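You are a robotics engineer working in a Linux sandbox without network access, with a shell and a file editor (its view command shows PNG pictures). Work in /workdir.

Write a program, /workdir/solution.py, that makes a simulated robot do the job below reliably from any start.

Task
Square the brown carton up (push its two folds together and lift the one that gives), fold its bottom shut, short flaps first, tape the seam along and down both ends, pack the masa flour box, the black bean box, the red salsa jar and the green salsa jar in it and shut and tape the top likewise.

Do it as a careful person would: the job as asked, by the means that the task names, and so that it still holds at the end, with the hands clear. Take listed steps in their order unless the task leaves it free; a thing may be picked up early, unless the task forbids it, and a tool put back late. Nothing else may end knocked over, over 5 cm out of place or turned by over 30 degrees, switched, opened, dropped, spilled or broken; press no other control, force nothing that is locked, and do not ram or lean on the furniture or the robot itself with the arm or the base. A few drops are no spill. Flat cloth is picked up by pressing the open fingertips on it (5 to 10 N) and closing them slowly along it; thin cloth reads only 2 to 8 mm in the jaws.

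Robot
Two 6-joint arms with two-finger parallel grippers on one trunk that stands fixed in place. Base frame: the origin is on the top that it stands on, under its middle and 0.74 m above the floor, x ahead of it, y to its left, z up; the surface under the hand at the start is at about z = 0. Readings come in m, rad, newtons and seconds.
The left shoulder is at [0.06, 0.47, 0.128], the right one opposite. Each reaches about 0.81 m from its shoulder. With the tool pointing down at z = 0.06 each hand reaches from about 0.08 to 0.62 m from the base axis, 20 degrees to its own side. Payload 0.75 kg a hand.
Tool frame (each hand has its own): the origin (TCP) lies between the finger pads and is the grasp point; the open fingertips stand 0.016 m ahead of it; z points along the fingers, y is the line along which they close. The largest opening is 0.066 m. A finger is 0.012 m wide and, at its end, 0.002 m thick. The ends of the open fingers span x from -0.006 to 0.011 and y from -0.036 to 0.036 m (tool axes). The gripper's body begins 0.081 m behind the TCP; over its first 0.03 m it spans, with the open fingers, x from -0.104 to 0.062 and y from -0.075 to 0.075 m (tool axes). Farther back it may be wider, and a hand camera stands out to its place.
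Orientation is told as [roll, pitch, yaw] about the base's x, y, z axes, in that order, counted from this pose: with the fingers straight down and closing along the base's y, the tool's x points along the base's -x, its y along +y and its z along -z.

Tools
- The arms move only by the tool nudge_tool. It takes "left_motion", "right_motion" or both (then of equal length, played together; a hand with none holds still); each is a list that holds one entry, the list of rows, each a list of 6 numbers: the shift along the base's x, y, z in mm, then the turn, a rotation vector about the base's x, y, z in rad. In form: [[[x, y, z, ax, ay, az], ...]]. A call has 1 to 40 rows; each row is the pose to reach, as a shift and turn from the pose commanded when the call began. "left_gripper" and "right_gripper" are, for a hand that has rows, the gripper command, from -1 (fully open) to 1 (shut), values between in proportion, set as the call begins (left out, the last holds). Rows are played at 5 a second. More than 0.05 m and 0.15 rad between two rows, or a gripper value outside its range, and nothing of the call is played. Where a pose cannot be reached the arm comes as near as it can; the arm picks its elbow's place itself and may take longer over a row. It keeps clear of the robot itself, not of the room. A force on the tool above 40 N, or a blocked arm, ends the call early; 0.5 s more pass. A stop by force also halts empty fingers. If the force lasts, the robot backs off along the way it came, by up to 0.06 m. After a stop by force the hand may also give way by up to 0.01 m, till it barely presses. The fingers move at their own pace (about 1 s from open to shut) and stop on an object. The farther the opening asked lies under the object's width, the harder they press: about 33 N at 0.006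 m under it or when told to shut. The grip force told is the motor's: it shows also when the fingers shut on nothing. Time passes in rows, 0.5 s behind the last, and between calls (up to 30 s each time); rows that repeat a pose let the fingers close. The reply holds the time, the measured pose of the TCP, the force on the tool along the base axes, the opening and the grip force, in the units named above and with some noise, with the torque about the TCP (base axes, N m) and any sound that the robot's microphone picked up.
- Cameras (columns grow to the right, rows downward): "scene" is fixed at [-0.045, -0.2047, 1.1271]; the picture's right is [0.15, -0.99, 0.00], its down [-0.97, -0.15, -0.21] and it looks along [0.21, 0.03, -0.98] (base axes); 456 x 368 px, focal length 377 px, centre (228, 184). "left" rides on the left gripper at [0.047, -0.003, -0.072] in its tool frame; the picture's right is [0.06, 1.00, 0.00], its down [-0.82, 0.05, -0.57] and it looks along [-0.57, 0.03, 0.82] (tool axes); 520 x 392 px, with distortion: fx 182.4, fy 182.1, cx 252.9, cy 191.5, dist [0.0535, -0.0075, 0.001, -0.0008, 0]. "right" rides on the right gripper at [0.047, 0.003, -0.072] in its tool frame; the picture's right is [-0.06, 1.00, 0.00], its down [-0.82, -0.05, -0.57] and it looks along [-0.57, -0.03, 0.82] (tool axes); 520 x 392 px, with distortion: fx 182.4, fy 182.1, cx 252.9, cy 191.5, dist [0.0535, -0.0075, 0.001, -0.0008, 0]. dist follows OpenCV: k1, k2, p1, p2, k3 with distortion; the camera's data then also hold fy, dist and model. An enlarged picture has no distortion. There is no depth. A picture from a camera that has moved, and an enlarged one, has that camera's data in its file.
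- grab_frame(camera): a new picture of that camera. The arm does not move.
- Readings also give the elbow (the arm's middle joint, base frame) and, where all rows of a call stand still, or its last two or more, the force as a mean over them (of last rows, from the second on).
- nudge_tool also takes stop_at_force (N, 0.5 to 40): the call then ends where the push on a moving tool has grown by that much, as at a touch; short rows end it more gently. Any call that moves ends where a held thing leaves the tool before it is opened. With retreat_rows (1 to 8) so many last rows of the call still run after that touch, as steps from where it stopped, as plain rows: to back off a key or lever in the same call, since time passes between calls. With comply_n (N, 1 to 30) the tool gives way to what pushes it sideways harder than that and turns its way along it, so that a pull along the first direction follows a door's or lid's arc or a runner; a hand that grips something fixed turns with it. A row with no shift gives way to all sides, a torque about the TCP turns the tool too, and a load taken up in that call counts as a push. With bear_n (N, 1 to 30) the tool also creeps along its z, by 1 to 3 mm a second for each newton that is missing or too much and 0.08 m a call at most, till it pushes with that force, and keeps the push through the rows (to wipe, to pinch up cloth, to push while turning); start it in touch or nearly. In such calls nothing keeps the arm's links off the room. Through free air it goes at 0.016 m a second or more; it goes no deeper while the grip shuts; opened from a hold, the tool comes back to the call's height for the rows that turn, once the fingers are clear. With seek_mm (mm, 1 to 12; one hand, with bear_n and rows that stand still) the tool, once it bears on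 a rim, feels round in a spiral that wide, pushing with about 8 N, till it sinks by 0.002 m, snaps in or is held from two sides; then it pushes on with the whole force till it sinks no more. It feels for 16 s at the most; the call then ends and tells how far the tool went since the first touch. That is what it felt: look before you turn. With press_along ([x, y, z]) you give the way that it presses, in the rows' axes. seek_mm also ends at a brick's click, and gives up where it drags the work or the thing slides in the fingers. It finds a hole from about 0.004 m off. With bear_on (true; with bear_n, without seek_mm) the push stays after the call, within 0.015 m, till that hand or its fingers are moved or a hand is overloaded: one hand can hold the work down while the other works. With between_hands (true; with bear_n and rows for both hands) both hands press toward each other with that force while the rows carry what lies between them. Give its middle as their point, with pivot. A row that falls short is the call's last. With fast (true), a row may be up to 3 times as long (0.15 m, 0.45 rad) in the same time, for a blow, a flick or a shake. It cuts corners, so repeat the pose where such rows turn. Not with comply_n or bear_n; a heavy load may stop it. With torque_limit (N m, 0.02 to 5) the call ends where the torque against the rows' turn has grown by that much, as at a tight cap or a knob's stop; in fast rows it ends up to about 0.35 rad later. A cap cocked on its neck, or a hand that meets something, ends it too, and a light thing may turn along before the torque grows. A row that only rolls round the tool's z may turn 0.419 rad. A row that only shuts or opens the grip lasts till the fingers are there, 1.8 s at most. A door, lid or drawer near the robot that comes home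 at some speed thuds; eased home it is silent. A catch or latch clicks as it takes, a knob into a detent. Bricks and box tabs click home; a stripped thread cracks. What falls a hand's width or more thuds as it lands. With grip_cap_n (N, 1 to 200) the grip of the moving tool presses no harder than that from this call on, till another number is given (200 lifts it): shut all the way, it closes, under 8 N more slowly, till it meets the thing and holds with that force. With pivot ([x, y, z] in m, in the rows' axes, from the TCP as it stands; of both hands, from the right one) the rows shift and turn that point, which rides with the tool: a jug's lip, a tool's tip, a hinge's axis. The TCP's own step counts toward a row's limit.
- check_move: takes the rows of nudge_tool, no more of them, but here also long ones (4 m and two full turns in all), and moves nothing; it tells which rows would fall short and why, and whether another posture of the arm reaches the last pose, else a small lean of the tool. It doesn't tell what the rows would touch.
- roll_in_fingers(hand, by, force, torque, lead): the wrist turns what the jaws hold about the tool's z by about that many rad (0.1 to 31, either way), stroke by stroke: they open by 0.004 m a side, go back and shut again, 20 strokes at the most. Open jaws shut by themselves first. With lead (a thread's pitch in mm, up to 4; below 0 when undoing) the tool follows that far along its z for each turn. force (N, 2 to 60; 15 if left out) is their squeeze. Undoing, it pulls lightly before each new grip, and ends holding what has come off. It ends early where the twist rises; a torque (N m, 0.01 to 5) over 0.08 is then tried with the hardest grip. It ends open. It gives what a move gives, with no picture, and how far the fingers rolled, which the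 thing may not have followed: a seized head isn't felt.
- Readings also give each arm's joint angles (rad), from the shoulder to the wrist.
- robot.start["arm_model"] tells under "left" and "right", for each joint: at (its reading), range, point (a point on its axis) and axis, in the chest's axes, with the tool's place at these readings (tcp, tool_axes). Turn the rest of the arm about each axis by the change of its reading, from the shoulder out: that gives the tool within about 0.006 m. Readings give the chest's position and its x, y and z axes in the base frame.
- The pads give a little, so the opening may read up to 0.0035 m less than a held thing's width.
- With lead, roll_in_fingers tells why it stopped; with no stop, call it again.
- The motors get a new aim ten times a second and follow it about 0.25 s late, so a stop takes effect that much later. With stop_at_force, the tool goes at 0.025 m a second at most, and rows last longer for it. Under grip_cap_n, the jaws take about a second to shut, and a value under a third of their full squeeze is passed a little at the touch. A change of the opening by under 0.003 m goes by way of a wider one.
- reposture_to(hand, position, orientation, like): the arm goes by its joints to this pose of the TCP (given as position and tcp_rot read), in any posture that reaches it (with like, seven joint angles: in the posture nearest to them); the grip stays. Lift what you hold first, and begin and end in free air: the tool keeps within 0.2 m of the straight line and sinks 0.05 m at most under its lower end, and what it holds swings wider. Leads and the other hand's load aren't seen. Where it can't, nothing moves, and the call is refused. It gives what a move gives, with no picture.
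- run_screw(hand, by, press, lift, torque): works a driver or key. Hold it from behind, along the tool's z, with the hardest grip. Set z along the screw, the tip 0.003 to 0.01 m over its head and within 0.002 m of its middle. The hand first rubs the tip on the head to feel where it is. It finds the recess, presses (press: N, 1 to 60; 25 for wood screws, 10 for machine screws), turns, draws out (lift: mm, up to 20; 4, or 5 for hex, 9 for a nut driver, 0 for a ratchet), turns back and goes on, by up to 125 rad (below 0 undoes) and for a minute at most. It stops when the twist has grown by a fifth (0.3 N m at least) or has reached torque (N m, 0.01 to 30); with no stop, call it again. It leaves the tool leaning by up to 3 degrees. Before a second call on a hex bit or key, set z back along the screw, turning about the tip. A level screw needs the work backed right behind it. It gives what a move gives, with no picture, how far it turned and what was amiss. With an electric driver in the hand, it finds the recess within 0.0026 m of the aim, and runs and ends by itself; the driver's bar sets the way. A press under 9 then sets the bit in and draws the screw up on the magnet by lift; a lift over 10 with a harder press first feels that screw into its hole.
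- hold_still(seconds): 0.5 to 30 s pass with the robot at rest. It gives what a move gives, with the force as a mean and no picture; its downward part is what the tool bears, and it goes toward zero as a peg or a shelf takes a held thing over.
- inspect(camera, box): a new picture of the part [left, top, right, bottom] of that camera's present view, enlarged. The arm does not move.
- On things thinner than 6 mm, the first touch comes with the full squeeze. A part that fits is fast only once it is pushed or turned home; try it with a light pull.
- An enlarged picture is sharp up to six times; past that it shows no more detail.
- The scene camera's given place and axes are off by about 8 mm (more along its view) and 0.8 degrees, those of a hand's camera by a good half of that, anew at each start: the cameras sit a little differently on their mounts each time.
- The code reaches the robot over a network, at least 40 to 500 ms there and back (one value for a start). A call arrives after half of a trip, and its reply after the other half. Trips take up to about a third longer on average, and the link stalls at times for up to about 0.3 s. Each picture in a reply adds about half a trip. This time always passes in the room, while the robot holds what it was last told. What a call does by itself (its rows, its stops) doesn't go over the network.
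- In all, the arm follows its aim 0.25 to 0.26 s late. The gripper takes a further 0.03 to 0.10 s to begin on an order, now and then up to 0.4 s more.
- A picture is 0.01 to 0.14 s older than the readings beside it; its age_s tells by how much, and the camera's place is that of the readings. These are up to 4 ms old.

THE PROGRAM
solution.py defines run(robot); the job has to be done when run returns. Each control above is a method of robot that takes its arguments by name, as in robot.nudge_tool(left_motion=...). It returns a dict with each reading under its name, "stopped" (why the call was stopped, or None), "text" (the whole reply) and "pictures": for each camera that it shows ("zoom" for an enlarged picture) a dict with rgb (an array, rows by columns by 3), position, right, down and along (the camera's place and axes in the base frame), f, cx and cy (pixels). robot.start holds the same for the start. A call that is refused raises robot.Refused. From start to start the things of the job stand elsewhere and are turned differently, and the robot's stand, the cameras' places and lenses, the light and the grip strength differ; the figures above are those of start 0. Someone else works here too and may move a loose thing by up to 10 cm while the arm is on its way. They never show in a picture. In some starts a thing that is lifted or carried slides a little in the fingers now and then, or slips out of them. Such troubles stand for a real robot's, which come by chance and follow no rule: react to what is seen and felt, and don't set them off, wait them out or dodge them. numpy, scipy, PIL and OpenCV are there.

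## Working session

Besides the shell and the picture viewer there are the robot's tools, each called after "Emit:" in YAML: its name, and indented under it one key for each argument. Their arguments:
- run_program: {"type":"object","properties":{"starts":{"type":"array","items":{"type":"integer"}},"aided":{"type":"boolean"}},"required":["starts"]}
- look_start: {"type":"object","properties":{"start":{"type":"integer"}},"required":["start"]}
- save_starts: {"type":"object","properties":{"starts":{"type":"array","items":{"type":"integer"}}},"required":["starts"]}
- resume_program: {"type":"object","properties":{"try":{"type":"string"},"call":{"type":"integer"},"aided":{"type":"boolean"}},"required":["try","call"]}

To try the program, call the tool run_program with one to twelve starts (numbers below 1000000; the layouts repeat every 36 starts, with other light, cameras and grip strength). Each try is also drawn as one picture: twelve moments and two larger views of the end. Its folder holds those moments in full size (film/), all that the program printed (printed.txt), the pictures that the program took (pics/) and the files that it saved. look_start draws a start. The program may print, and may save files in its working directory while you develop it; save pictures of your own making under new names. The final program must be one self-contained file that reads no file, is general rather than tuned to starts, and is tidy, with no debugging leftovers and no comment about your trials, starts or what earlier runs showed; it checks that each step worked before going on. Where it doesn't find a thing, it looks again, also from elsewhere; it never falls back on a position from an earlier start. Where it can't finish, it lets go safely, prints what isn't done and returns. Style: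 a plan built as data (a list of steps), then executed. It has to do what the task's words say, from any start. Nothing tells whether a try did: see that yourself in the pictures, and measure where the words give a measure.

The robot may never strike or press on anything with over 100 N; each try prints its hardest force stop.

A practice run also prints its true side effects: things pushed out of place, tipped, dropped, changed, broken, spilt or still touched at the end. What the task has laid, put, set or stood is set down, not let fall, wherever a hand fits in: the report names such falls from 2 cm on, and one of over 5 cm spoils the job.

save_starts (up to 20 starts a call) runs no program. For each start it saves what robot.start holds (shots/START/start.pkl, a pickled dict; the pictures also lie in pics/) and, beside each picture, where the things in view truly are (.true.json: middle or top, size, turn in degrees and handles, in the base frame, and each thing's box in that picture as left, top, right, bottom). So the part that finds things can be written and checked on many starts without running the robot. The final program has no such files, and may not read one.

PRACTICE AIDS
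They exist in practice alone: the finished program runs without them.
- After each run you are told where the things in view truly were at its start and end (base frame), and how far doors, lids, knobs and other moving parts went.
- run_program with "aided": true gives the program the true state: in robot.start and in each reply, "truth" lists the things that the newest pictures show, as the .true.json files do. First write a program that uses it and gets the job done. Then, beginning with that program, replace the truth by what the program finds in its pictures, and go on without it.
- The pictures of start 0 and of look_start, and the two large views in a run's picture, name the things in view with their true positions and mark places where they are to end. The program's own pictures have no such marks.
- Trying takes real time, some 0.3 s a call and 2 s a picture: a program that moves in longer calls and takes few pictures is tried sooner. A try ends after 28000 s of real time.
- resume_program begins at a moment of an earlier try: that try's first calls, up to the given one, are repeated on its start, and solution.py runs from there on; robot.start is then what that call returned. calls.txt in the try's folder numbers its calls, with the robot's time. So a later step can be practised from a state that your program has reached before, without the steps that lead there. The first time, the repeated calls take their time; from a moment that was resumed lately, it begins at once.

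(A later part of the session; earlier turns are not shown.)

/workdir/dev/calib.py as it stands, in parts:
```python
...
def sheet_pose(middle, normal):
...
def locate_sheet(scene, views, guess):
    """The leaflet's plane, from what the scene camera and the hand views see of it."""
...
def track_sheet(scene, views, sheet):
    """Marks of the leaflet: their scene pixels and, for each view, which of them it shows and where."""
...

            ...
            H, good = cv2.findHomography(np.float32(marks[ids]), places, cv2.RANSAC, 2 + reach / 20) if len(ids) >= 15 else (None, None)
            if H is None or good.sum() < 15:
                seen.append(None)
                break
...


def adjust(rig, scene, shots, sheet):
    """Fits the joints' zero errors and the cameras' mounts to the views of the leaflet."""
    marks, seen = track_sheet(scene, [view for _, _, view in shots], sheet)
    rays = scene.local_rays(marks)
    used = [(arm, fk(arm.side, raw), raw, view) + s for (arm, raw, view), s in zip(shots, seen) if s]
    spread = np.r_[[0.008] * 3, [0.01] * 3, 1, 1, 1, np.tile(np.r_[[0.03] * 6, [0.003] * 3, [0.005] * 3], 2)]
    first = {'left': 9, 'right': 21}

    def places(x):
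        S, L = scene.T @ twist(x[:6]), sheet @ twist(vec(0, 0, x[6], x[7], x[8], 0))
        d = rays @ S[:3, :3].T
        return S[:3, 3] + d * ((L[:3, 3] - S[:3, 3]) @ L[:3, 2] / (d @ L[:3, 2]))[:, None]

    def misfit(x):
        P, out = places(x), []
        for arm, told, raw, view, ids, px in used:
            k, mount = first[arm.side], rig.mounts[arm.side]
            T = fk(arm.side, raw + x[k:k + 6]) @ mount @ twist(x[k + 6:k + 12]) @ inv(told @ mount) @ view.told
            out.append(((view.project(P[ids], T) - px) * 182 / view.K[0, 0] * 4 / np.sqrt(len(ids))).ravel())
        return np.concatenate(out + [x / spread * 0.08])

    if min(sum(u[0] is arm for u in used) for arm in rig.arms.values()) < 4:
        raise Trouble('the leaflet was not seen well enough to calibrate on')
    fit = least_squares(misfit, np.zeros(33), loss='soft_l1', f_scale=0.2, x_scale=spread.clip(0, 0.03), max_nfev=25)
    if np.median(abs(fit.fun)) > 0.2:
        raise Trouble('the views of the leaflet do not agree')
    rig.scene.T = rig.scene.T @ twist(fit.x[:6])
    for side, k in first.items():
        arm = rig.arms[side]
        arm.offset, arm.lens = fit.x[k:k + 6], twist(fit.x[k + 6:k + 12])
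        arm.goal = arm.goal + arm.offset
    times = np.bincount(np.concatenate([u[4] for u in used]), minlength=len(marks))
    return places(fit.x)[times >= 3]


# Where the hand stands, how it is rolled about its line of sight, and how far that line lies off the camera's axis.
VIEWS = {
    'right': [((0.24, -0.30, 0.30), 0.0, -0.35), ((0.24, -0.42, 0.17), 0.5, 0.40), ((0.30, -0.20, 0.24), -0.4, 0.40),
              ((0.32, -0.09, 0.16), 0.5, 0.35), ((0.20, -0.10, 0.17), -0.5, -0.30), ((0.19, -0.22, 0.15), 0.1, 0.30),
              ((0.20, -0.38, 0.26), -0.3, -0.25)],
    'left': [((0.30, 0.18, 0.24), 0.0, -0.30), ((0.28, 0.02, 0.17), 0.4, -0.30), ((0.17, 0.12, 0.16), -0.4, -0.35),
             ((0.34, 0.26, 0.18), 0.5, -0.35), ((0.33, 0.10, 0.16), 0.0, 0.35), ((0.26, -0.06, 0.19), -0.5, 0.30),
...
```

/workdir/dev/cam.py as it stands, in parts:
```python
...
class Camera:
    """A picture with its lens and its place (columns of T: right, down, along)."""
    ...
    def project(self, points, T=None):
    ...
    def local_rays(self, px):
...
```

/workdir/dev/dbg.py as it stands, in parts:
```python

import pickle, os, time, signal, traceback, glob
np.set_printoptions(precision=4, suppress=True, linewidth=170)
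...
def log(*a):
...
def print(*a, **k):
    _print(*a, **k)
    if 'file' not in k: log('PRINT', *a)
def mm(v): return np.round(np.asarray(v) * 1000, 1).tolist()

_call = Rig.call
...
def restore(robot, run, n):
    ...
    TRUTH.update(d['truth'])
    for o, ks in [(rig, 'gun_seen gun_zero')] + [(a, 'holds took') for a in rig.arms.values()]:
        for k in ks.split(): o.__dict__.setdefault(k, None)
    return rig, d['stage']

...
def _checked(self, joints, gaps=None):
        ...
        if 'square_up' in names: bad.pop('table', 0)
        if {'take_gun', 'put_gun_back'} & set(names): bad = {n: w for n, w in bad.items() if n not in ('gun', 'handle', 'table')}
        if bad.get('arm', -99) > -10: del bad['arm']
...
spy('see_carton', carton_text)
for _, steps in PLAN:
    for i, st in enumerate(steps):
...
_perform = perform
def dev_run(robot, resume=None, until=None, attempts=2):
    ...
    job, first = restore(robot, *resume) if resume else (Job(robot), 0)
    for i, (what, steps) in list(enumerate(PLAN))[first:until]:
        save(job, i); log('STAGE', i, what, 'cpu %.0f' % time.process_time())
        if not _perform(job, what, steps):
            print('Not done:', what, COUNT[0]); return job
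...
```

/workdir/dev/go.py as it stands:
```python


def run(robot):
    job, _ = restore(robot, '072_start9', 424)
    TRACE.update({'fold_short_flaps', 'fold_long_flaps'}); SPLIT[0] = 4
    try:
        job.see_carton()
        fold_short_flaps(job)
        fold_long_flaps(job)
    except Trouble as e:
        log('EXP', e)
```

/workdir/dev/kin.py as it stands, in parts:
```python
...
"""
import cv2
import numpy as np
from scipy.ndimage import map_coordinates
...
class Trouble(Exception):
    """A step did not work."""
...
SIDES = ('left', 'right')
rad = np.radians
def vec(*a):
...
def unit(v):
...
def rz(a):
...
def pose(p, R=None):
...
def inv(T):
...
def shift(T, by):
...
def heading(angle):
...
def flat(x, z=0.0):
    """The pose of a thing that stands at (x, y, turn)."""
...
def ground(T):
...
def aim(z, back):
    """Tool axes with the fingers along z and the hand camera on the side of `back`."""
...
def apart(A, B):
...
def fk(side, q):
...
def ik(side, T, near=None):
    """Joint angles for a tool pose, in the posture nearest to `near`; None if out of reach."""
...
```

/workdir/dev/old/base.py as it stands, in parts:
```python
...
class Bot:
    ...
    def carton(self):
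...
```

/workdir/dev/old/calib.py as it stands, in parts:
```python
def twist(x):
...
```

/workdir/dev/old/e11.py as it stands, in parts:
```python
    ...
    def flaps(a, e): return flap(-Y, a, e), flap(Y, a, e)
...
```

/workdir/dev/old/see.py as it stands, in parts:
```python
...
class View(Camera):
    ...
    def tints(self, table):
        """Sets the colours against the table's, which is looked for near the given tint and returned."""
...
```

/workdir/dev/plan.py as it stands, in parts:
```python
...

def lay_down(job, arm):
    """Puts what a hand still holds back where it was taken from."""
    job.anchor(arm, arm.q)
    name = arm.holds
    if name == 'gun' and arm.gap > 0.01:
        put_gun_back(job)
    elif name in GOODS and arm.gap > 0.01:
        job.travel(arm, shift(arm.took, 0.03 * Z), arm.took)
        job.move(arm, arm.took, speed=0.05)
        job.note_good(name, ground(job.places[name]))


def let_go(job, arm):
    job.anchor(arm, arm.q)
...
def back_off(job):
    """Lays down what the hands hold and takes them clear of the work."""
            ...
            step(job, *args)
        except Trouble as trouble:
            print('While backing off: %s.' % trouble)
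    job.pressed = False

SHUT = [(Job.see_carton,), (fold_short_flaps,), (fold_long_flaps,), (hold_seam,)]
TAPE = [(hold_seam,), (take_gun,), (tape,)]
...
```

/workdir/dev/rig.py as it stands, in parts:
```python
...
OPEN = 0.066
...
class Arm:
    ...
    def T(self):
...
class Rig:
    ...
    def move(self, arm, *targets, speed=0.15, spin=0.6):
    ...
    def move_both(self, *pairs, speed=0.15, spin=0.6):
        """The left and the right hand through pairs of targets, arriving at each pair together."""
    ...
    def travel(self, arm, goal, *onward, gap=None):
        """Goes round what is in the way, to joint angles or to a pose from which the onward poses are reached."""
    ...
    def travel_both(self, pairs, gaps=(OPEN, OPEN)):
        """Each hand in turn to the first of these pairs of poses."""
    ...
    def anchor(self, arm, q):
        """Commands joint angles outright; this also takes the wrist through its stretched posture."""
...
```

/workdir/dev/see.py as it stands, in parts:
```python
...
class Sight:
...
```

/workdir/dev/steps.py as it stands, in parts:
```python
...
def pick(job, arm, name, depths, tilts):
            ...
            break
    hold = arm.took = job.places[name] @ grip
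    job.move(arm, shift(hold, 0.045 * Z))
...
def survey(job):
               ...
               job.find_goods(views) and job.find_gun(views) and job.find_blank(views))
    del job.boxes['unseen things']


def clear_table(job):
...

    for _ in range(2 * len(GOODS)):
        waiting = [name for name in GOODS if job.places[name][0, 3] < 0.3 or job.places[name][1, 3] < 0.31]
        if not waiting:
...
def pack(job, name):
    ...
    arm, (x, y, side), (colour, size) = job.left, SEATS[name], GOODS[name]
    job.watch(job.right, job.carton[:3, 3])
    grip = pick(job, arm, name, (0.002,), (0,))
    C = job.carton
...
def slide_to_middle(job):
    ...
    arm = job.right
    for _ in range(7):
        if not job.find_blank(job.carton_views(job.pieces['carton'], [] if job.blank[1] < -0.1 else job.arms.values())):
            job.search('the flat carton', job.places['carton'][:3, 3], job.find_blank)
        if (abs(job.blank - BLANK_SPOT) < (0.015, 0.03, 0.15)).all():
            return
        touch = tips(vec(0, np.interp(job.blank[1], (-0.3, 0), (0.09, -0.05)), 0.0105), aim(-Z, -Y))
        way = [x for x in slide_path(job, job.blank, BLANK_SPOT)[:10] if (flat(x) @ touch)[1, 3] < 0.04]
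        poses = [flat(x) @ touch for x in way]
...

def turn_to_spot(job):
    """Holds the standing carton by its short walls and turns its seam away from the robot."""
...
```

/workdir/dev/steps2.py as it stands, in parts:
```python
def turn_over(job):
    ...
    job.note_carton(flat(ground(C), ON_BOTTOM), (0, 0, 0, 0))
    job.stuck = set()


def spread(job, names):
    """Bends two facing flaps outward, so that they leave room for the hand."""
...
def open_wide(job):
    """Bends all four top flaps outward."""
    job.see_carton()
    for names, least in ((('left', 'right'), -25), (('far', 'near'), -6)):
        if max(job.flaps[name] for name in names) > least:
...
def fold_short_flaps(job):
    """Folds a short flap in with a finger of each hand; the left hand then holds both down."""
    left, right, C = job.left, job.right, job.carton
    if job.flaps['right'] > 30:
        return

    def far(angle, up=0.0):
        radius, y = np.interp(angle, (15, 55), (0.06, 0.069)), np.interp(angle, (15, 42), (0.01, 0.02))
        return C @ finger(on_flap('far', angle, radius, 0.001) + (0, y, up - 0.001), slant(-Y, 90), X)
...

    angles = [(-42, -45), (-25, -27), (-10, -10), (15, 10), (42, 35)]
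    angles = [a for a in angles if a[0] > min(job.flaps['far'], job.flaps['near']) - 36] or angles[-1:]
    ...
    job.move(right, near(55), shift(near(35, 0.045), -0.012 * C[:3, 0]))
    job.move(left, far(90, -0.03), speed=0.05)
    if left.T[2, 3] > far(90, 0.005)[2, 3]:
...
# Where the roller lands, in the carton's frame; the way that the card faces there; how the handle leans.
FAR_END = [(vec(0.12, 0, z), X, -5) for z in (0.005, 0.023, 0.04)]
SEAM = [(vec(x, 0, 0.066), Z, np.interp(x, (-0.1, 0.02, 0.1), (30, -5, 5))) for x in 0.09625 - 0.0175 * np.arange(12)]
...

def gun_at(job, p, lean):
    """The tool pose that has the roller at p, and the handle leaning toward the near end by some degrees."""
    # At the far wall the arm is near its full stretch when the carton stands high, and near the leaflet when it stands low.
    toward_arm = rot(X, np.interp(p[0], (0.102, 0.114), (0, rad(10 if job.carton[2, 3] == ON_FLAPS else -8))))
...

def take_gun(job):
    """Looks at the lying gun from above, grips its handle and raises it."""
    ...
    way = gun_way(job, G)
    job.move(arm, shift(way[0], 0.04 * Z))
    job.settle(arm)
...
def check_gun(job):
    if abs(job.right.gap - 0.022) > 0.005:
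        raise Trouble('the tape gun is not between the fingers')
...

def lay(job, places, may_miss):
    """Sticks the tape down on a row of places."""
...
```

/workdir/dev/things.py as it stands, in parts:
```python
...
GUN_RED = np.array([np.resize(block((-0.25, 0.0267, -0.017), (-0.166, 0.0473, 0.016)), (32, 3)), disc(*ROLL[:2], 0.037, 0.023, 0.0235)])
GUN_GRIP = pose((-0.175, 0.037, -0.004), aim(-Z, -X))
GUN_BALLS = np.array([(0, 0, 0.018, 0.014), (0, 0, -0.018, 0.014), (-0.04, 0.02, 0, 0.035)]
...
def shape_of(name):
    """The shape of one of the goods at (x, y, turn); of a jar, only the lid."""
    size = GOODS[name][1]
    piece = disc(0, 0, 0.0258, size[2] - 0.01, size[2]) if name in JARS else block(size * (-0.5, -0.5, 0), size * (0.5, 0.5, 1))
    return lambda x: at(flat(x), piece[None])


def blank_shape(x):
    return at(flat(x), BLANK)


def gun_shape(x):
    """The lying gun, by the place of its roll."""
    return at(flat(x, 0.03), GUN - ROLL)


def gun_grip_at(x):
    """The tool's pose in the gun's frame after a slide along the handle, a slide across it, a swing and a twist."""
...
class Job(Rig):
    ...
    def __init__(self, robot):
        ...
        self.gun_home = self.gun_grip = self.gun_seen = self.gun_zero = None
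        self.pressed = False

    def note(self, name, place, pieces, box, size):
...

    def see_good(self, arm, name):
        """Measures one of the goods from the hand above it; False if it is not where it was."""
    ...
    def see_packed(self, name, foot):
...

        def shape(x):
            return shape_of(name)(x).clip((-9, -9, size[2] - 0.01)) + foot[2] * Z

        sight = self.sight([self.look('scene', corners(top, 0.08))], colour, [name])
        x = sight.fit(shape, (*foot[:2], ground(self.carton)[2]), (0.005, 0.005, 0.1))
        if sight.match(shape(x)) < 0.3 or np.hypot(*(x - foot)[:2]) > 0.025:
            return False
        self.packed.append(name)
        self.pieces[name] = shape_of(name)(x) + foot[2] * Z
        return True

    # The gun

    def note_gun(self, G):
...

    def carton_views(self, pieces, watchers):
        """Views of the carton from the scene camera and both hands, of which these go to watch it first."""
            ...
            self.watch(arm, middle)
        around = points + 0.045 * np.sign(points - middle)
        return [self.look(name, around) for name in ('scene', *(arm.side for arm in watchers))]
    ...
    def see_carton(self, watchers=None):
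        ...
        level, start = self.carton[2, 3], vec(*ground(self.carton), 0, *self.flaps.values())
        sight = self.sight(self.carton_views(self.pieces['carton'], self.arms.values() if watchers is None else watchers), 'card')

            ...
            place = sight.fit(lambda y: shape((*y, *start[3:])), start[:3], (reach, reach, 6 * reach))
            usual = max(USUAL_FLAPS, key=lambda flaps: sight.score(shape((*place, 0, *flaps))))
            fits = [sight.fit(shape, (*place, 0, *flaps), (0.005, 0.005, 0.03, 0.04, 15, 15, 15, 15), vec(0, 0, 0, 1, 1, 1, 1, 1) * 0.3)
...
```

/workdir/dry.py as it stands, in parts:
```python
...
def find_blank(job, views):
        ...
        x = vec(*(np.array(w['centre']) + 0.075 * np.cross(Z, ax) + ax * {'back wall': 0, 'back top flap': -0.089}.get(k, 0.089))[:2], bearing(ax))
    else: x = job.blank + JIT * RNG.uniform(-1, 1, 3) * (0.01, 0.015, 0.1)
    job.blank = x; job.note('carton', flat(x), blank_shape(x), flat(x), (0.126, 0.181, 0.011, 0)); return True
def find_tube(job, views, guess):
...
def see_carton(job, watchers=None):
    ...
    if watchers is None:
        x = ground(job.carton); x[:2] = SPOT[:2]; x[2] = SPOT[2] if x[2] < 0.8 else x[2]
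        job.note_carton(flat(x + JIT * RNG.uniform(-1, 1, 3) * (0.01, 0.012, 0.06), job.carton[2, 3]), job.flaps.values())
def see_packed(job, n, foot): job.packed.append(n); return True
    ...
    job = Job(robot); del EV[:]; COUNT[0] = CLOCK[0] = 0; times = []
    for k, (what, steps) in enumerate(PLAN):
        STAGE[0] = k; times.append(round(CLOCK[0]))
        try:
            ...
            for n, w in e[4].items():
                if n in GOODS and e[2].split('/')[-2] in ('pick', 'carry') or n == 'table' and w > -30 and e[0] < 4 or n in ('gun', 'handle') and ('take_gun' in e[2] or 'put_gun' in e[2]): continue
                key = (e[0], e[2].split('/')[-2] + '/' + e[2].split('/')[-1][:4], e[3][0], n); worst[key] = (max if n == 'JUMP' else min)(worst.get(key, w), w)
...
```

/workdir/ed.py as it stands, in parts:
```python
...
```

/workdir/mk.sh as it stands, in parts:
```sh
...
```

```bash
cd /workdir && python3 - <<'EOF'
from ed import *
between('calib.py', 'def adjust(', '# Where the hand stands', '''def adjust(rig, scene, shots, sheet):
    """Fits the joints' zero errors and the cameras' mounts to the views of the leaflet; returns its marks' places."""
    spread = np.r_[[0.008] * 3, [0.01] * 3, 1, 1, 1, np.tile(np.r_[[0.03] * 6, [0.003] * 3, [0.005] * 3], 2)]
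    first, x = {'left': 9, 'right': 21}, np.zeros(33)

    def frames(x):
        return rig.scene.T @ twist(x[:6]), sheet @ twist(vec(0, 0, x[6], x[7], x[8], 0))

    def places(x):
        S, L = frames(x)
        d = rays @ S[:3, :3].T
        return S[:3, 3] + d * ((L[:3, 3] - S[:3, 3]) @ L[:3, 2] / (d @ L[:3, 2]))[:, None]

    def eye(x, arm, raw, view):
        k, mount = first[arm.side], rig.mounts[arm.side]
        return fk(arm.side, raw + x[k:k + 6]) @ mount @ twist(x[k + 6:k + 12]) @ inv(fk(arm.side, raw) @ mount) @ view.told

    def errors(x):
        P = places(x)
        return [(view.project(P[ids], eye(x, arm, raw, view)) - px).ravel() * 182 / view.K[0, 0] for arm, raw, view, ids, px in used]

    def misfit(x):
        return np.concatenate([e * 5.6 / np.sqrt(len(e)) for e in errors(x)] + [x / spread * 0.08])

    # The second round finds more marks, since it knows better where to look for them.
    for least in (3, 5):
        scene.T, plane = frames(x)
        for shot in shots:
            shot[2].T = eye(x, *shot)
        marks, seen = track_sheet(scene, [view for _, _, view in shots], plane)
        rays, used = scene.local_rays(marks), [shot + s for shot, s in zip(shots, seen) if s]
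        for _ in shots:
            if min(sum(u[0] is arm for u in used) for arm in rig.arms.values()) < least:
                raise Trouble('the leaflet was not seen well enough to calibrate on')
            x = least_squares(misfit, x, loss='soft_l1', f_scale=0.2, x_scale=spread.clip(0, 0.03), max_nfev=25).x
            rms = [np.sqrt(np.mean(e * e)) for e in errors(x)]
            if max(rms) < 0.8:
                break
            del used[np.argmax(rms)]
    times = np.bincount(np.concatenate([u[3] for u in used]), minlength=len(marks))
    found = places(x)[times >= 3]
    rig.scene.T = frames(x)[0]
    for side, k in first.items():
        arm = rig.arms[side]
        arm.offset, arm.lens = x[k:k + 6], twist(x[k + 6:k + 12])
        arm.goal = arm.goal + arm.offset
    return found


''')
sub('calib.py', 'if H is None or good.sum() < 15:\n                seen', 'if H is None or good.sum() < 30 - reach / 5:\n                seen')
EOF
cat > offcal.py <<'EOF'
import sys; sys.path.insert(0, '/workdir')
from off import *
import off
def load(R):
    d = glob.glob('/workdir/runs/%s*' % R)[0]
    job, _ = restore(None, R, 0)
    ns = sorted(int(os.path.basename(f).split('_')[0]) for f in glob.glob(d + '/pics/*_zoom.png'))
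    scenes, shots = [], []
    for k in ns:
        p = pic(R, k); told = Camera(p).told
        if told[2, 3] > 0.9:
            v = View(p, job.tints['scene']); v.T = job.scene.T; scenes.append(v)
            if len(scenes) == 2: break
            continue
        c = min((np.linalg.norm((told @ inv(job.mounts[s]))[:3, 3] - w[0]) + (s == 'left') * (len(shots) < 4) + (s == 'right') * (len(shots) > 7), s) for s in SIDES for w in VIEWS[s])
        side = c[1]; q = ik(side, told @ inv(job.mounts[side]))
        v = View(p, job.tints[side]); v.n = k; shots.append((job.arms[side], q, v))
    return job, scenes, shots
if __name__ == '__main__':
    ts = track_sheet
    def spy(*a):
        out = ts(*a); print('   marks', len(out[0]), [len(s[0]) if s else 0 for s in out[1]]); return out
    off.track_sheet = spy
    for R in sys.argv[1:]:
        job, scenes, shots = load(R)
        sheet = sheet_pose(vec(0.54, -0.28, 0.13), unit(vec(-2, 0, 1)))
        for n in (3, 7):
            f = locate_sheet(scenes[0], [v for _, _, v in shots[:n]], sheet); sheet = sheet if f is None else f
        print(R, sheet[:3, 3], sheet[:3, 2])
        t = time.process_time()
        try: adjust(job, scenes[1], shots, sheet)
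        except Trouble as e: print(e)
        print('  ', [np.degrees(a.offset).round(1).tolist() for a in job.arms.values()], [mm(a.lens[:3, 3]) for a in job.arms.values()], 'cpu %.1f' % (time.process_time() - t))
EOF
./mk.sh go.py; python3 offcal.py 072_start6 072_start12 072_start9 072_start17
```

```text
072_start6 [ 0.4596 -0.2981  0.1476] [ 0.8637  0.0684 -0.4993]
   marks 157 [108, 108, 109, 86, 117, 105, 116, 127, 0, 128, 118, 0, 120, 0]
   marks 164 [107, 109, 108, 95, 119, 106, 118, 138, 127, 131, 130, 117, 122, 129]
   [[-1.3, 1.2, -1.3, -0.0, -3.4, -2.8], [0.3, 0.2, -0.0, -4.8, 1.0, -1.0]] [[1.3, -2.6, 7.1], [2.4, -4.9, 3.8]] cpu 10.2
072_start12 [ 0.4781 -0.2496  0.1625] [ 0.8535 -0.1042 -0.5106]
   marks 157 [107, 122, 117, 96, 115, 104, 126, 141, 117, 123, 133, 0, 113, 114]
   marks 148 [108, 117, 115, 96, 114, 104, 126, 135, 127, 137, 133, 110, 121, 119]
   [[1.7, -0.1, 0.0, -3.1, 2.8, -2.2], [0.0, -0.2, 0.1, 1.4, -0.5, 1.1]] [[7.4, -0.5, 3.2], [-1.4, -1.4, 1.0]] cpu 9.4
072_start9 [ 0.5319 -0.1888  0.145 ] [ 0.8638 -0.1216 -0.489 ]
   marks 126 [98, 93, 89, 85, 108, 94, 119, 121, 103, 120, 114, 110, 105, 105]
   marks 127 [99, 95, 90, 85, 108, 94, 119, 122, 105, 120, 121, 113, 106, 108]
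   [[-0.4, 0.1, 0.1, 1.1, 0.9, 0.3], [0.0, -0.6, 0.7, 0.4, -0.6, -1.1]] [[-0.1, 0.7, -4.6], [-2.8, 2.3, -0.9]] cpu 8.2
072_start17 [ 0.4817 -0.2382  0.1628] [ 0.8946  0.0347 -0.4455]
   marks 140 [101, 109, 102, 89, 115, 102, 121, 117, 117, 125, 109, 79, 111, 112]
   marks 142 [97, 106, 98, 89, 113, 97, 117, 114, 115, 125, 113, 81, 107, 113]
   [[0.5, 0.7, -0.4, -1.3, 0.2, -1.5], [-0.5, 0.4, -0.1, 1.1, -0.3, 1.1]] [[0.6, 2.5, 4.7], [-0.4, -0.4, 4.4]] cpu 8.6
```

```bash
cd /workdir && python3 - <<'EOF'
from ed import *
# --- turning
between('steps.py', 'def turn_to_spot(', None, '''def turn_by_walls(job, to_go):
    """Holds the standing carton by two walls and takes it to its spot, turning it by up to about a quarter of the way round."""
    start, level = vec(*job.carton[:2, 3], SPOT[2] + to_go), job.carton[2, 3]
    quarters = max(0, np.ceil((to_go - rad(100)) / rad(90)))
    start[2] -= quarters * rad(90)
    half = 0.076 if quarters % 2 else 0.106
    dip, gap, height, lift, force = (0, OPEN, 0.005, 0.012, 6) if level == ON_FLAPS else (rad(30), 0, 0.022, 0.004, 9)

    def held(t, up=0.0, wide=0.0):
        x = start + (SPOT - start) * t
        way = heading(np.interp(x[2], rad((23, 80, 113)), rad((58, 80, 95))))
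        turns = [aim(d * np.cos(dip) - Z * np.sin(dip), np.cross(Z, way)) for d in (-way, way)]
        return clamp(job, vec(x[0], x[1], level + height + up), heading(x[2]), half + wide, turns, 0 if wide else force)

    way = [held(0, 0, 0.03), held(0), *[held(t, lift) for t in np.linspace(0, 1, 9)], held(1), held(1, 0, 0.024)]
    job.travel_both(way, (gap, gap))
    job.move_both(way[1], speed=0.04)
    job.move_both(*way[2:-2], speed=0.1)
    job.move_both(*way[-2:], speed=0.05)
    job.note_carton(flat(SPOT + (0, 0, quarters * rad(90)), level), job.flaps.values())


def bring_to_spot(job):
    """Looks at the standing carton, and turns and shifts it until it stands on its spot."""
    for i in range(5):
        job.see_carton()
        off = ground(job.carton) - SPOT
        off[2] = (off[2] + rad(30)) % (2 * np.pi) - rad(30)
        if (abs(off) < vec(0.01, 0.012, rad(4)) * (1 + 0.3 * i)).all():
            return
        turn_by_walls(job, off[2])
    raise Trouble('the carton does not stay on its spot')
''')
sub('steps.py', '''        if (abs(job.blank - BLANK_SPOT) < (0.015, 0.03, 0.15)).all():
            return
''', '''        there = (abs(job.blank - BLANK_SPOT)[:2] < (0.018, 0.03)).all()
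        if there and -0.35 < job.blank[2] < 0.18:
            return
        # The carton turns only while it slides, so one that lies askew is first drawn back.
        goal = BLANK_SPOT - (0, 0.1 * there, 0)
''')
sub('steps.py', 'slide_path(job, job.blank, BLANK_SPOT)', 'slide_path(job, job.blank, goal)')
sub('steps.py', "    for _ in range(7):\n        if not job.find_blank", "    for _ in range(9):\n        if not job.find_blank")
sub('steps.py', "    del job.boxes['unseen things']\n", "    job.gun_home = job.places['gun']\n    job.forget('unseen things')\n")
# --- goods
between('steps.py', '    size = GOODS[name][1]\n    for _ in range(3):', '    hold = arm.took', '''    size = GOODS[name][1]
    for _ in range(4):
        before, grip = job.places[name], best_grip(job, arm, name, depths, tilts)[1]
        if grip is None:
            raise Trouble('the %s is out of reach' % name)
        job.travel(arm, shift(before @ grip, 0.075 * Z), before @ grip, gap=OPEN)
        if not job.see_good(arm, name):
            job.survey_goods(before[:3, 3])
        elif apart(job.places[name], before)[0] < 0.012:
            break
    else:
        raise Trouble('the %s is not where it was' % name)
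    if name in JARS:
        job.places[name][:3, :3] = before[:3, :3]
''')
sub('steps.py', '''    for _ in range(2 * len(GOODS)):
        waiting''', '''    job.recount_goods()
    for _ in range(2 * len(GOODS)):
        waiting''')
sub('steps.py', '''    job.watch(job.right, job.carton[:3, 3])
    grip = pick''', '''    job.recount_goods()
    job.watch(job.right, job.carton[:3, 3])
    grip = pick''')
sub('things.py', '''    def see_good(self''', '''    def recount_goods(self):
        """Looks for the goods anew if one of them has been lost."""
        for name in GOODS:
            if name not in self.pieces:
                self.survey_goods(self.places[name][:3, 3])

    def see_good(self''')
# --- carton search
sub('things.py', 'def carton_views(self, pieces, watchers):', 'def carton_views(self, pieces, watchers, border=0.045):')
sub('things.py', 'around = points + 0.045 * np.sign(points - middle)', 'around = points + border * np.sign(points - middle)')
between('things.py', "        sight = self.sight(self.carton_views(self.pieces['carton'], self.arms", "            usual = max", '''
        def shape(x):
            return carton_shape(np.minimum(x, 93), level)

        def as_expected(y):
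            return shape((*y, *start[3:]))

        for wide in (False, True):
            views = self.carton_views(self.pieces['carton'], self.arms.values() if watchers is None else watchers, 0.16 if wide else 0.045)
            sight = self.sight(views, 'card')
            places = sight.search(as_expected, level + TOP, 0.15, start[2] + np.arange(-3, 3) * np.pi / 6) if wide else []
            place = max(places + [sight.fit(as_expected, start[:3], (0.015, 0.015, 0.09))], key=lambda y: sight.score(as_expected(y)))
''')
sub('things.py', "        self.pressed = False\n", "        self.pressed = self.gun_dropped = self.far_end_tried = False\n")
# --- shutting
sub('steps2.py', "    job.stuck = set()\n\n\ndef spread", "    job.stuck, job.far_end_tried = set(), False\n\n\ndef spread")
sub('steps2.py', "    job.see_carton()\n    for names, least", "    for names, least")
sub('steps2.py', '''    if job.flaps['right'] > 30:
        return

''', '\n')
sub('steps2.py', '(15, 42), (0.01, 0.02))', '(15, 42), (0.01, 0.027))')
between('steps2.py', "    angles = [(-42, -45)", "    job.move(left, far(90, -0.03)", '''    if min(job.flaps['far'], job.flaps['near']) < 70:
        angles = [(-42, -45), (-25, -27), (-10, -10), (15, 10), (42, 35)]
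        angles = [a for a in angles if a[0] > min(job.flaps['far'], job.flaps['near']) - 36] or angles[-1:]
        way = [(far(angles[0][0], 0.04), near(angles[0][1] - 5, 0.05))] + [(far(a), near(b)) for a, b in angles]
        # The first stroke breaks the creases; in the second, easier one the fingers slide to their places.
        way += [(far(55), near(55)), (far(70), near(75, -0.002)), (far(82), near(96, -0.006)), (far(90, -0.014), near(96, -0.008))] * 2
        job.travel_both(way)
        job.settle(left, right)
        job.move_both(way[1], speed=0.05)
        if max(arm.T[2, 3] - T[2, 3] for arm, T in zip((left, right), way[1])) > 0.008:
            raise Trouble('a finger came down on a short flap')
        job.move_both(*way[2:], speed=0.05)
        job.move(right, near(55), shift(near(35, 0.045), -0.012 * C[:3, 0]))
    elif job.flaps['left'] < 12:
        job.travel(left, far(90, 0.1), far(90), gap=OPEN)
        job.settle(left)
    else:
        return
''')
sub('steps2.py', '''    left, right, C = job.left, job.right, job.carton

    def pushed(name, angle, radius, dip, x):''', '''    left, right, C = job.left, job.right, job.carton
    if min(job.flaps['right'], job.flaps['left']) > 35:
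        return

    def pushed(name, angle, radius, dip, x):''')
# --- taping
between('steps2.py', 'FAR_END = [', '\n\ndef gun_at', '''LANDINGS = ([(vec(0.12, 0, z), X, -5) for z in (0.005, 0.023, 0.04)]
            + [(vec(x, 0, 0.066), Z, np.interp(x, (-0.1, 0.02, 0.1), (30, -5, 5))) for x in 0.09625 - 0.0175 * np.arange(12)]
            + [(vec(-0.12, 0, z), -X, lean) for z, lean in ((0.04, 95), (0.023, 93), (0.005, 90))])
FAR_END, FAR_HALF, NEAR_HALF, NEAR_END = range(3), range(3, 8), range(8, 15), range(15, 18)
''')
between('steps2.py', 'def take_gun(', "    job.move(arm, shift(way[0], 0.04 * Z))", '''def locate_gun(job):
    """Looks at the lying gun from above its handle."""
    arm = job.right
    job.gun_grip = GUN_GRIP
    for _ in range(4):
        G = job.places['gun']
        job.travel(arm, shift(G @ GUN_GRIP, 0.08 * Z), *gun_way(job, G), gap=0.05)
        if not job.see_gun():
            job.search('the tape gun', G[:3, 3], job.find_gun, [arm])
        elif apart(job.places['gun'] @ GUN_GRIP, G @ GUN_GRIP)[0] < 0.012:
            break
    else:
        raise Trouble('the tape gun is not where it was')
    if gun_is_out(job) and not job.gun_dropped:
        job.gun_home = job.places['gun']


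def gun_is_out(job):
    distance, angle = apart(job.places['gun'] @ pose(GUN_MIDDLE), job.gun_home @ pose(GUN_MIDDLE))
    return job.right.holds == 'gun' or distance > 0.03 or angle > rad(22)


def raise_gun(job):
    """Grips the gun's handle and raises it."""
    arm, G = job.right, job.places['gun']
    way = gun_way(job, G)
''')
sub('steps2.py', "if abs(job.right.gap - 0.022) > 0.005:", "if not 0.017 < job.right.gap < 0.03:")
between('steps2.py', 'def lay(job', None, '''def lay(job, landings, may_miss):
    """Sticks the tape down on a row of places."""
    for i in landings:
        p, normal, lean = LANDINGS[i]
        if i in job.stuck:
            job.move(job.right, gun_at(job, p + 0.009 * normal, lean), speed=0.06, spin=0.4)
        elif dab(job, p, normal, lean):
            job.stuck.add(i)
    if len(set(landings) - job.stuck) > may_miss:
        raise Trouble('the tape does not stick')


def guide(job, *stops, speed=0.06):
    """Takes the roller through places (x, z, lean) over the seam, or (x, z, lean, y) beside it."""
    job.see_gun_grip()
    job.move(job.right, *[gun_at(job, vec(x, sum(y), z), lean) for x, z, lean, *y in stops], speed=speed, spin=0.5)


def tape_far_end(job):
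    """Starts the strip at the foot of the far wall, if the grip is firm enough to press there."""
    guide(job, (0.06, 0.08, 0, -0.13), (0.11, 0.08, 6, -0.05), speed=0.1)
    if job.right.squeeze > 27 and not job.far_end_tried:
        job.far_end_tried = True
        guide(job, (0.125, 0.08, 8, -0.04), (0.135, 0.06, 3), (0.132, 0.005, -5), speed=0.1)
        job.settle(job.right, within=0.003, tries=1)
        for i in FAR_END:
            if not dab(job, *LANDINGS[i]):
                break
            job.stuck.add(i)
        guide(job, (0.127, 0.058, 0), (0.12, 0.077, 5))


def tape_seam(job):
    """Lays the strip along the seam; the left hand makes way and then holds the carton behind the gun."""
    guide(job, (0.098, 0.076, 5))
    lay(job, FAR_HALF, 1)
    leave_seam(job)
    job.see_gun_grip()
    lay(job, NEAR_HALF, 1)
    press_seam(job, 0.06)


def overlap(job):
    """Starts a second strip on the end of the first."""
    guide(job, (-0.08, 0.08, 25, -0.13), (-0.08, 0.076, 25), speed=0.1)
    for i in NEAR_HALF[-2:]:
        dab(job, *LANDINGS[i])


def tape_near_end(job):
    """Takes the strip down the near wall, tears it off, and looks that it holds."""
    guide(job, (-0.1, 0.075, 35), (-0.127, 0.073, 60), (-0.128, 0.045, 95))
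    lay(job, NEAR_END, 1)
    guide(job, (-0.135, 0.005, 75), (-0.145, 0.003, 30), (-0.16, 0.003, 15), (-0.16, 0.05, 15, -0.12))
    if 'snap' not in job.heard:
        raise Trouble('the tape was not heard to part')
    guide(job, (-0.1, 0.06, 10, -0.15), speed=0.1)
    leave_seam(job)
    job.see_carton([job.left])
    if min(job.flaps.values()) < 70:
        job.stuck = set()
        raise Trouble('the tape does not hold the flaps')


def swap_ends(job):
    """If the far end lacks tape, counts it as the near one, so that the carton has half a turn to go to its spot."""
    if not set(FAR_END[1:]) <= job.stuck and len(set(NEAR_END) & job.stuck) > 1:
        job.stuck = {len(LANDINGS) - 1 - i for i in job.stuck} | set(FAR_END)
        job.note_carton(job.carton @ pose(0, rz(np.pi)), job.flaps.values())


def near_end_is_bare(job):
    return not set(NEAR_END[:2]) <= job.stuck


def put_gun_back(job):
    """Lays the gun down where it belongs."""
    arm = job.right
    if not arm.holds:
        locate_gun(job)
        if not gun_is_out(job):
            return
        raise_gun(job)
    job.travel(arm, *gun_way(job, job.gun_home)[:3:-1])
    job.see_gun_grip()
    way = gun_way(job, shift(job.gun_home, 0.001 * Z))
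    job.move(arm, *way[:3:-1])
    arm.burden = vec(-0.06, 0, 0, 0.3)
    job.move(arm, *way[3::-1], speed=0.08)
    release(job, arm, 0.05)
    job.note_gun(job.gun_home)
    job.move(arm, shift(way[0], 0.08 * Z))
    job.gun_dropped = not job.see_gun() or gun_is_out(job)
    if job.gun_dropped:
        raise Trouble('the tape gun does not lie in its place')
''')
sub('things.py', "GUN_GRIP = pose(", "GUN_MIDDLE = vec(-0.141, 0.055, 0)\nGUN_GRIP = pose(")
# --- plan
between('plan.py', 'def lay_down(', 'def let_go', '''def lay_down(job, arm):
    """Puts what a hand still holds back where it was taken from."""
    job.anchor(arm, arm.q)
    name = arm.holds
    if name == 'gun' and arm.gap > 0.01:
        put_gun_back(job)
    elif name in GOODS and arm.gap > 0.01:
        job.travel(arm, shift(arm.took, 0.03 * Z), arm.took)
        job.move(arm, arm.took, speed=0.05)
        job.note_good(name, ground(job.places[name]))


''')
sub('plan.py', '''    job.anchor(arm, arm.q)
    release(job, arm, OPEN)
''', '''    if arm.holds == 'gun':
        job.gun_dropped = True
        job.note_gun(job.places['gun'])
    job.anchor(arm, arm.q)
    release(job, arm, OPEN)
''')
between('plan.py', 'SHUT = [', None, '''def sealing(side):
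    """The stages that shut and tape the side of the carton that is up."""
    take_gun = [(locate_gun,), (raise_gun,)]
    return [
        Stage('shut the ' + side, [(bring_to_spot,), (fold_short_flaps,), (fold_long_flaps,), (hold_seam,)]),
        Stage('tape the ' + side, [(hold_seam,), *take_gun, (tape_far_end,), (tape_seam,), (tape_near_end,)]),
        Stage('put the tape gun back', [(put_gun_back,)]),
        Stage('bring an end without tape to the front', [(swap_ends,), (bring_to_spot,)]),
        Stage('tape the other end of the ' + side, [(bring_to_spot,), (press_seam, 0.07), *take_gun, (overlap,), (tape_near_end,)], near_end_is_bare),
        Stage('put the tape gun back', [(put_gun_back,)], gun_is_out),
    ]


# A stage is a list of steps with their arguments. After trouble the hands back off and the stage begins again.
Stage = namedtuple('Stage', 'what steps needed', defaults=[lambda job: True])
PLAN = [
    Stage('calibrate the arms and cameras', [(calibrate,)]),
    Stage('find the things', [(survey,)]),
    Stage('clear the table', [(clear_table,)]),
    Stage('square the carton up', [(slide_to_middle,), (square_up,)]),
    Stage('stand the carton on its top', [(stand_up,)]),
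    Stage('crease the short bottom flaps', [(Job.see_carton,), (crease_short_flaps,)]),
    *sealing('bottom'),
    Stage('turn the carton over', [(bring_to_spot,), (turn_over,)]),
    Stage('open the top', [(bring_to_spot,), (open_wide,)]),
    *[Stage('pack the ' + name, [(pack, name)]) for name in GOODS],
    *sealing('top'),
    Stage('take the hands clear', [(Job.rest,)]),
]
ATTEMPTS = 5


def perform(job, stage):
    """Runs one stage; False if it fails every time."""
    for _ in range(ATTEMPTS):
        try:
            for step, *args in stage.steps:
                step(job, *args)
            return True
        except Exception as trouble:
            print('Could not %s: %s.' % (stage.what, trouble))
        back_off(job)
    return False


def run(robot):
    job = Job(robot)
    for i, stage in enumerate(PLAN):
        if stage.needed(job) and not perform(job, stage):
            print('Not done: %s.' % '; '.join(later.what for later in PLAN[i:]))
            return
    print('The carton is packed and taped.')
''')
sub('plan.py', "except Trouble as trouble:\n            print('While", "except Exception as trouble:\n            print('While")
sub('kin.py', 'import cv2\n', 'from collections import namedtuple\n\nimport cv2\n')
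# --- dbg
sub('dbg.py', "for _, steps in PLAN:", "for _, steps, _ in PLAN:")
sub('dbg.py', "for i, (what, steps) in list(enumerate(PLAN))[first:until]:\n", "for i, stage in list(enumerate(PLAN))[first:until]:\n        what = stage.what\n        if not stage.needed(job): continue\n")
sub('dbg.py', "_perform(job, what, steps)", "_perform(job, stage)")
sub('dbg.py', "'cpu %.0f' % time.process_time())\n", "'cpu %.0f' % time.process_time(), 'squeeze', job.right.squeeze)\n")
sub('dbg.py', "'gun_seen gun_zero')", "'gun_seen gun_zero gun_dropped far_end_tried')")
sub('dbg.py', "    return rig, d['stage']", "    if rig.gun_home is None: rig.gun_home = rig.places.get('gun')\n    return rig, d['stage']")
sub('dbg.py', "    if 'file' not in k: log('PRINT', *a)\n", "    if 'file' not in k: log('PRINT', *a)\n    if sys.exc_info()[0] not in (None, Trouble): log('PRINT BUG', traceback.format_exc()[-900:])\n")
sub('dbg.py', "import pickle, os,", "import sys, pickle, os,")
sub('dbg.py', "{'take_gun', 'put_gun_back'}", "{'raise_gun', 'put_gun_back'}")
s = open('dry.py').read()
s = s.replace("for k, (what, steps) in enumerate(PLAN):\n", "for k, (what, steps, needed) in enumerate(PLAN):\n        job.right.squeeze = float(os.environ.get('SQUEEZE', 22))\n        if not needed(job): continue\n").replace("'take_gun' in", "'raise_gun' in")
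s = s.replace("x[2] = SPOT[2] if x[2] < 0.8 else x[2]", "x[2] = SPOT[2] if 0 < x[2] < 0.8 else x[2]").replace("(0.01, 0.012, 0.06), job.carton", "(0.0099, 0.0119, 0.06), job.carton")
s = s.replace("* (0.01, 0.015, 0.1)\n", "* (0.01, 0.015, 0.17) - JIT * vec(0, 0, 0.15)\n")
open('dry.py', 'w').write(s)
EOF
cat > dev/go.py <<'EOF'


def run(robot):
    dev_run(robot, resume=('072_start17', 217), attempts=2)
EOF
./mk.sh go.py && python3 dry.py 0 9 17 2>&1 | cut -c1-900
```

```text
0 calls 451 time 1233 
9 calls 459 time 1257 9:travel_both/trav:r:handle=2 9:turn_by_walls/move:r:handle=2 12:turn_over/move:r:handle=4 21:travel_both/trav:r:handle=0 21:turn_by_walls/move:r:handle=-2
17 calls 457 time 1244 4:stand_up/move:r:handle=-1
[0, 60, 71, 171, 246, 276, 303, 413, 499, 512, 591, 653, 667, 702, 762, 789, 829, 869, 916, 987, 1072, 1085, 1163, 1225, 1238]
```

```bash
cd /workdir && python3 - <<'EOF'
from ed import *
sub('steps.py', "(rad(30), 0, 0.022, 0.004, 9)", "(rad(38), 0, 0.022, 0.004, 9)")
EOF
./mk.sh go.py && JIT=1 python3 dry.py 2>&1 | cut -c1-420
```

```text
0 calls 396 time 1079  (21, 'TROUBLE', 'the right arm cannot reach [ 0.129 -0.038  0.085]', [('bring_to_spot', 'turn_by_walls(job, off[2])'), ('turn_by_walls', 'job.travel_both(way, (gap, gap))')])
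1 calls 396 time 1079  (21, 'TROUBLE', 'the right arm cannot reach [ 0.129 -0.038  0.085]', [('bring_to_spot', 'turn_by_walls(job, off[2])'), ('turn_by_walls', 'job.travel_both(way, (gap, gap))')])
2 calls 391 time 1061 13:spread/move:r:pole=-1 (19, 'TROUBLE', 'the right arm cannot reach [-0.06  -0.076  0.119]', [('tape_near_end', 'guide(job, (-0.1, 0.075, 35), (-0.127, 0.073, 60), (-0.128, '), ('guide', 'job.move(job.right, *[gun_at(job, vec(x, sum(y), z), lean) f')])
3 calls 407 time 1107 12:travel_both/trav:r:handle=2 12:turn_over/move:r:handle=-4 13:spread/move:r:pole=-3 (21, 'TROUBLE', 'the right arm cannot reach [ 0.129 -0.038  0.085]', [('bring_to_spot', 'turn_by_walls(job, off[2])'), ('turn_by_walls', 'job.travel_both(way, (gap, gap))')])
4 calls 141 time 372  (6, 'TROUBLE', 'the left arm cannot reach [0.224 0.029 0.176]', [('fold_short_flaps', 'job.travel_both(way)'), ('travel_both', 'self.travel(arm, *[pair[i] for pair in pairs], gap=gaps[i])')])
5 calls 127 time 337  (6, 'TROUBLE', 'the left arm cannot reach [0.228 0.027 0.176]', [('fold_short_flaps', 'job.travel_both(way)'), ('travel_both', 'self.travel(arm, *[pair[i] for pair in pairs], gap=gaps[i])')])
6 calls 422 time 1137 13:spread/move:r:pole=0 (21, 'TROUBLE', 'the right arm cannot reach [ 0.129 -0.038  0.085]', [('bring_to_spot', 'turn_by_walls(job, off[2])'), ('turn_by_walls', 'job.travel_both(way, (gap, gap))')])
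7 calls 152 time 393 3:square_up/move:l:masa flour box=-1 (6, 'TROUBLE', 'the left arm cannot reach [0.224 0.027 0.176]', [('fold_short_flaps', 'job.travel_both(way)'), ('travel_both', 'self.travel(arm, *[pair[i] for pair in pairs], gap=gaps[i])')])
8 calls 407 time 1103 13:spread/move:r:pole=-2 (21, 'TROUBLE', 'the right arm cannot reach [ 0.129 -0.038  0.085]', [('bring_to_spot', 'turn_by_walls(job, off[2])'), ('turn_by_walls', 'job.travel_both(way, (gap, gap))')])
9 calls 143 time 384  (6, 'TROUBLE', 'the left arm cannot reach [0.229 0.028 0.176]', [('fold_short_flaps', 'job.travel_both(way)'), ('travel_both', 'self.travel(arm, *[pair[i] for pair in pairs], gap=gaps[i])')])
10 calls 418 time 1126 5:crease_short_flaps/move:r:JUMP=0.48 13:spread/move:r:pole=-3 (21, 'TROUBLE', 'the right arm cannot reach [ 0.129 -0.038  0.085]', [('bring_to_spot', 'turn_by_walls(job, off[2])'), ('turn_by_walls', 'job.travel_both(way, (gap, gap))')])
11 calls 407 time 1107 10:guide/move:r:pole=2 10:dab/move:r:pole=2 (21, 'TROUBLE', 'the right arm cannot reach [ 0.129 -0.038  0.085]', [('bring_to_spot', 'turn_by_walls(job, off[2])'), ('turn_by_walls', 'job.travel_both(way, (gap, gap))')])
12 calls 399 time 1087 4:stand_up/move:r:handle=2 19:guide/move:r:pole=1 19:dab/move:r:pole=2 (21, 'TROUBLE', 'the right arm cannot reach [ 0.129 -0.038  0.085]', [('bring_to_spot', 'turn_by_walls(job, off[2])'), ('turn_by_walls', 'job.travel_both(way, (gap, gap))')])
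13 calls 399 time 1088  (21, 'TROUBLE', 'the right arm cannot reach [ 0.129 -0.038  0.085]', [('bring_to_spot', 'turn_by_walls(job, off[2])'), ('turn_by_walls', 'job.travel_both(way, (gap, gap))')])
14 calls 407 time 1111 13:spread/move:r:pole=-1 (21, 'TROUBLE', 'the right arm cannot reach [ 0.129 -0.038  0.085]', [('bring_to_spot', 'turn_by_walls(job, off[2])'), ('turn_by_walls', 'job.travel_both(way, (gap, gap))')])
15 calls 407 time 1109 4:stand_up/move:r:handle=4 (21, 'TROUBLE', 'the right arm cannot reach [ 0.129 -0.038  0.085]', [('bring_to_spot', 'turn_by_walls(job, off[2])'), ('turn_by_walls', 'job.travel_both(way, (gap, gap))')])
16 calls 407 time 1102 10:guide/move:r:pole=4 (21, 'TROUBLE', 'the right arm cannot reach [ 0.129 -0.038  0.085]', [('bring_to_spot', 'turn_by_walls(job, off[2])'), ('turn_by_walls', 'job.travel_both(way, (gap, gap))')])
17 calls 182 time 481 4:stand_up/move:r:handle=-1 (7, 'TROUBLE', 'the right arm cannot reach [-0.059 -0.089  0.192]', [('tape_near_end', 'guide(job, (-0.1, 0.075, 35), (-0.127, 0.073, 60), (-0.128, '), ('guide', 'job.move(job.right, *[gun_at(job, vec(x, sum(y), z), lean) f')])
[0, 60, 71, 171, 258, 288, 316, 423]
```

Emit:
resume_program:
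  try: "072_start17"
  call: 217
  aided: true

```text
start 17: the program ran to its end; ended at 763 s after 176 calls; force stops 0; side effects: none; picture: runs/078_start17/film.png
truly, at the start (base frame, m): masa flour box middle [0.302, -0.113, 0.038], turned 38.0 degrees; brown carton inside top [0.002, -0.195, 0.079], turned -90.0 degrees; black bean box middle [0.257, 0.129, 0.033], turned 61.0 degrees; red salsa jar middle [0.136, -0.005, 0.036], turned 74.0 degrees; green salsa jar middle [0.171, 0.116, 0.036], turned -176.0 degrees; red tape gun middle [0.265, -0.393, 0.029], turned -86.0 degrees; carton leaflet middle [0.481, -0.25, 0.133], turned -90.0 degrees; brown carton back top flap middle [0.136, -0.345, 0.011], turned to 0.0 degrees (shut 90.0, open 0.0)
truly, at the end (base frame, m): brown carton middle [0.258, -0.058, 0.127], turned 23.0 degrees; masa flour box middle [0.42, 0.351, 0.038], turned 161.0 degrees; brown carton inside top [0.228, 0.012, 0.171], turned 23.0 degrees; red salsa jar middle [0.439, 0.449, 0.036], turned 148.0 degrees; green salsa jar middle [0.402, 0.64, 0.036], turned -84.0 degrees; red tape gun middle [0.265, -0.394, 0.029], turned -86.0 degrees; brown carton back wall middle [0.198, 0.083, 0.127], turned to 90.1 degrees (shut 90.0, open 0.0); brown carton back bottom flap middle [0.213, 0.048, 0.177], turned to 90.1 degrees (shut 90.0, open 0.0); brown carton right bottom flap middle [0.291, 0.039, 0.173], turned to 89.9 degrees (shut 90.0, open 0.0); brown carton right wall middle [0.326, 0.054, 0.127], turned to 89.9 degrees (shut 90.0, open 0.0); carton leaflet middle [0.481, -0.25, 0.133], turned -90.0 degrees; brown carton front bottom flap middle [0.243, -0.023, 0.177], turned to 90.2 degrees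 (shut 90.0, open 0.0); brown carton left bottom flap middle [0.165, -0.014, 0.173], turned to 89.9 degrees (shut 90.0, open 0.0); brown carton left wall middle [0.129, -0.029, 0.127], turned to 89.9 degrees (shut 90.0, open 0.0); brown carton front top flap middle [0.257, -0.057, 0.038], turned to 1.8 degrees (shut 90.0, open 0.0)
truly, parts that move: brown carton back top flap turns from 90 (shut) to 0 (open) degrees: 0 at the start, -1.8 to 3.1 on the way, -0.8 at the end; brown carton right bottom flap turns from 90 (shut) to 0 (open) degrees: 90 at the start, 89.8 to 90 on the way, 89.9 at the end; brown carton back bottom flap turns from 90 (shut) to 0 (open) degrees: 90.3 at the start, 90.1 to 90.3 on the way, 90.1 at the end; brown carton front bottom flap turns from 90 (shut) to 0 (open) degrees: 90.3 at the start, 90.2 to 90.3 on the way, 90.2 at the end; brown carton right wall turns from 90 (shut) to 0 (open) degrees: 89.9 at the start, 89.8 to 89.9 on the way, 89.9 at the end; brown carton back wall turns from 90 (shut) to 0 (open) degrees: 90.1 at the start, 90.1 to 90.2 on the way, 90.1 at the end; brown carton left bottom flap turns from 90 (shut) to 0 (open) degrees: 90 at the start, 89.8 to 90 on the way, 89.9 at the end; brown carton right top flap turns from 90 (shut) to 0 (open) degrees: -0 at the start, -0 to -0 on the way, -0 at the end
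Could not tape the other end of the bottom: the right arm cannot reach [-0.03  -0.086  0.277].
Could not tape the other end of the bottom: the right arm cannot reach [-0.041 -0.094  0.235].
Not done: tape the other end of the bottom 393
```

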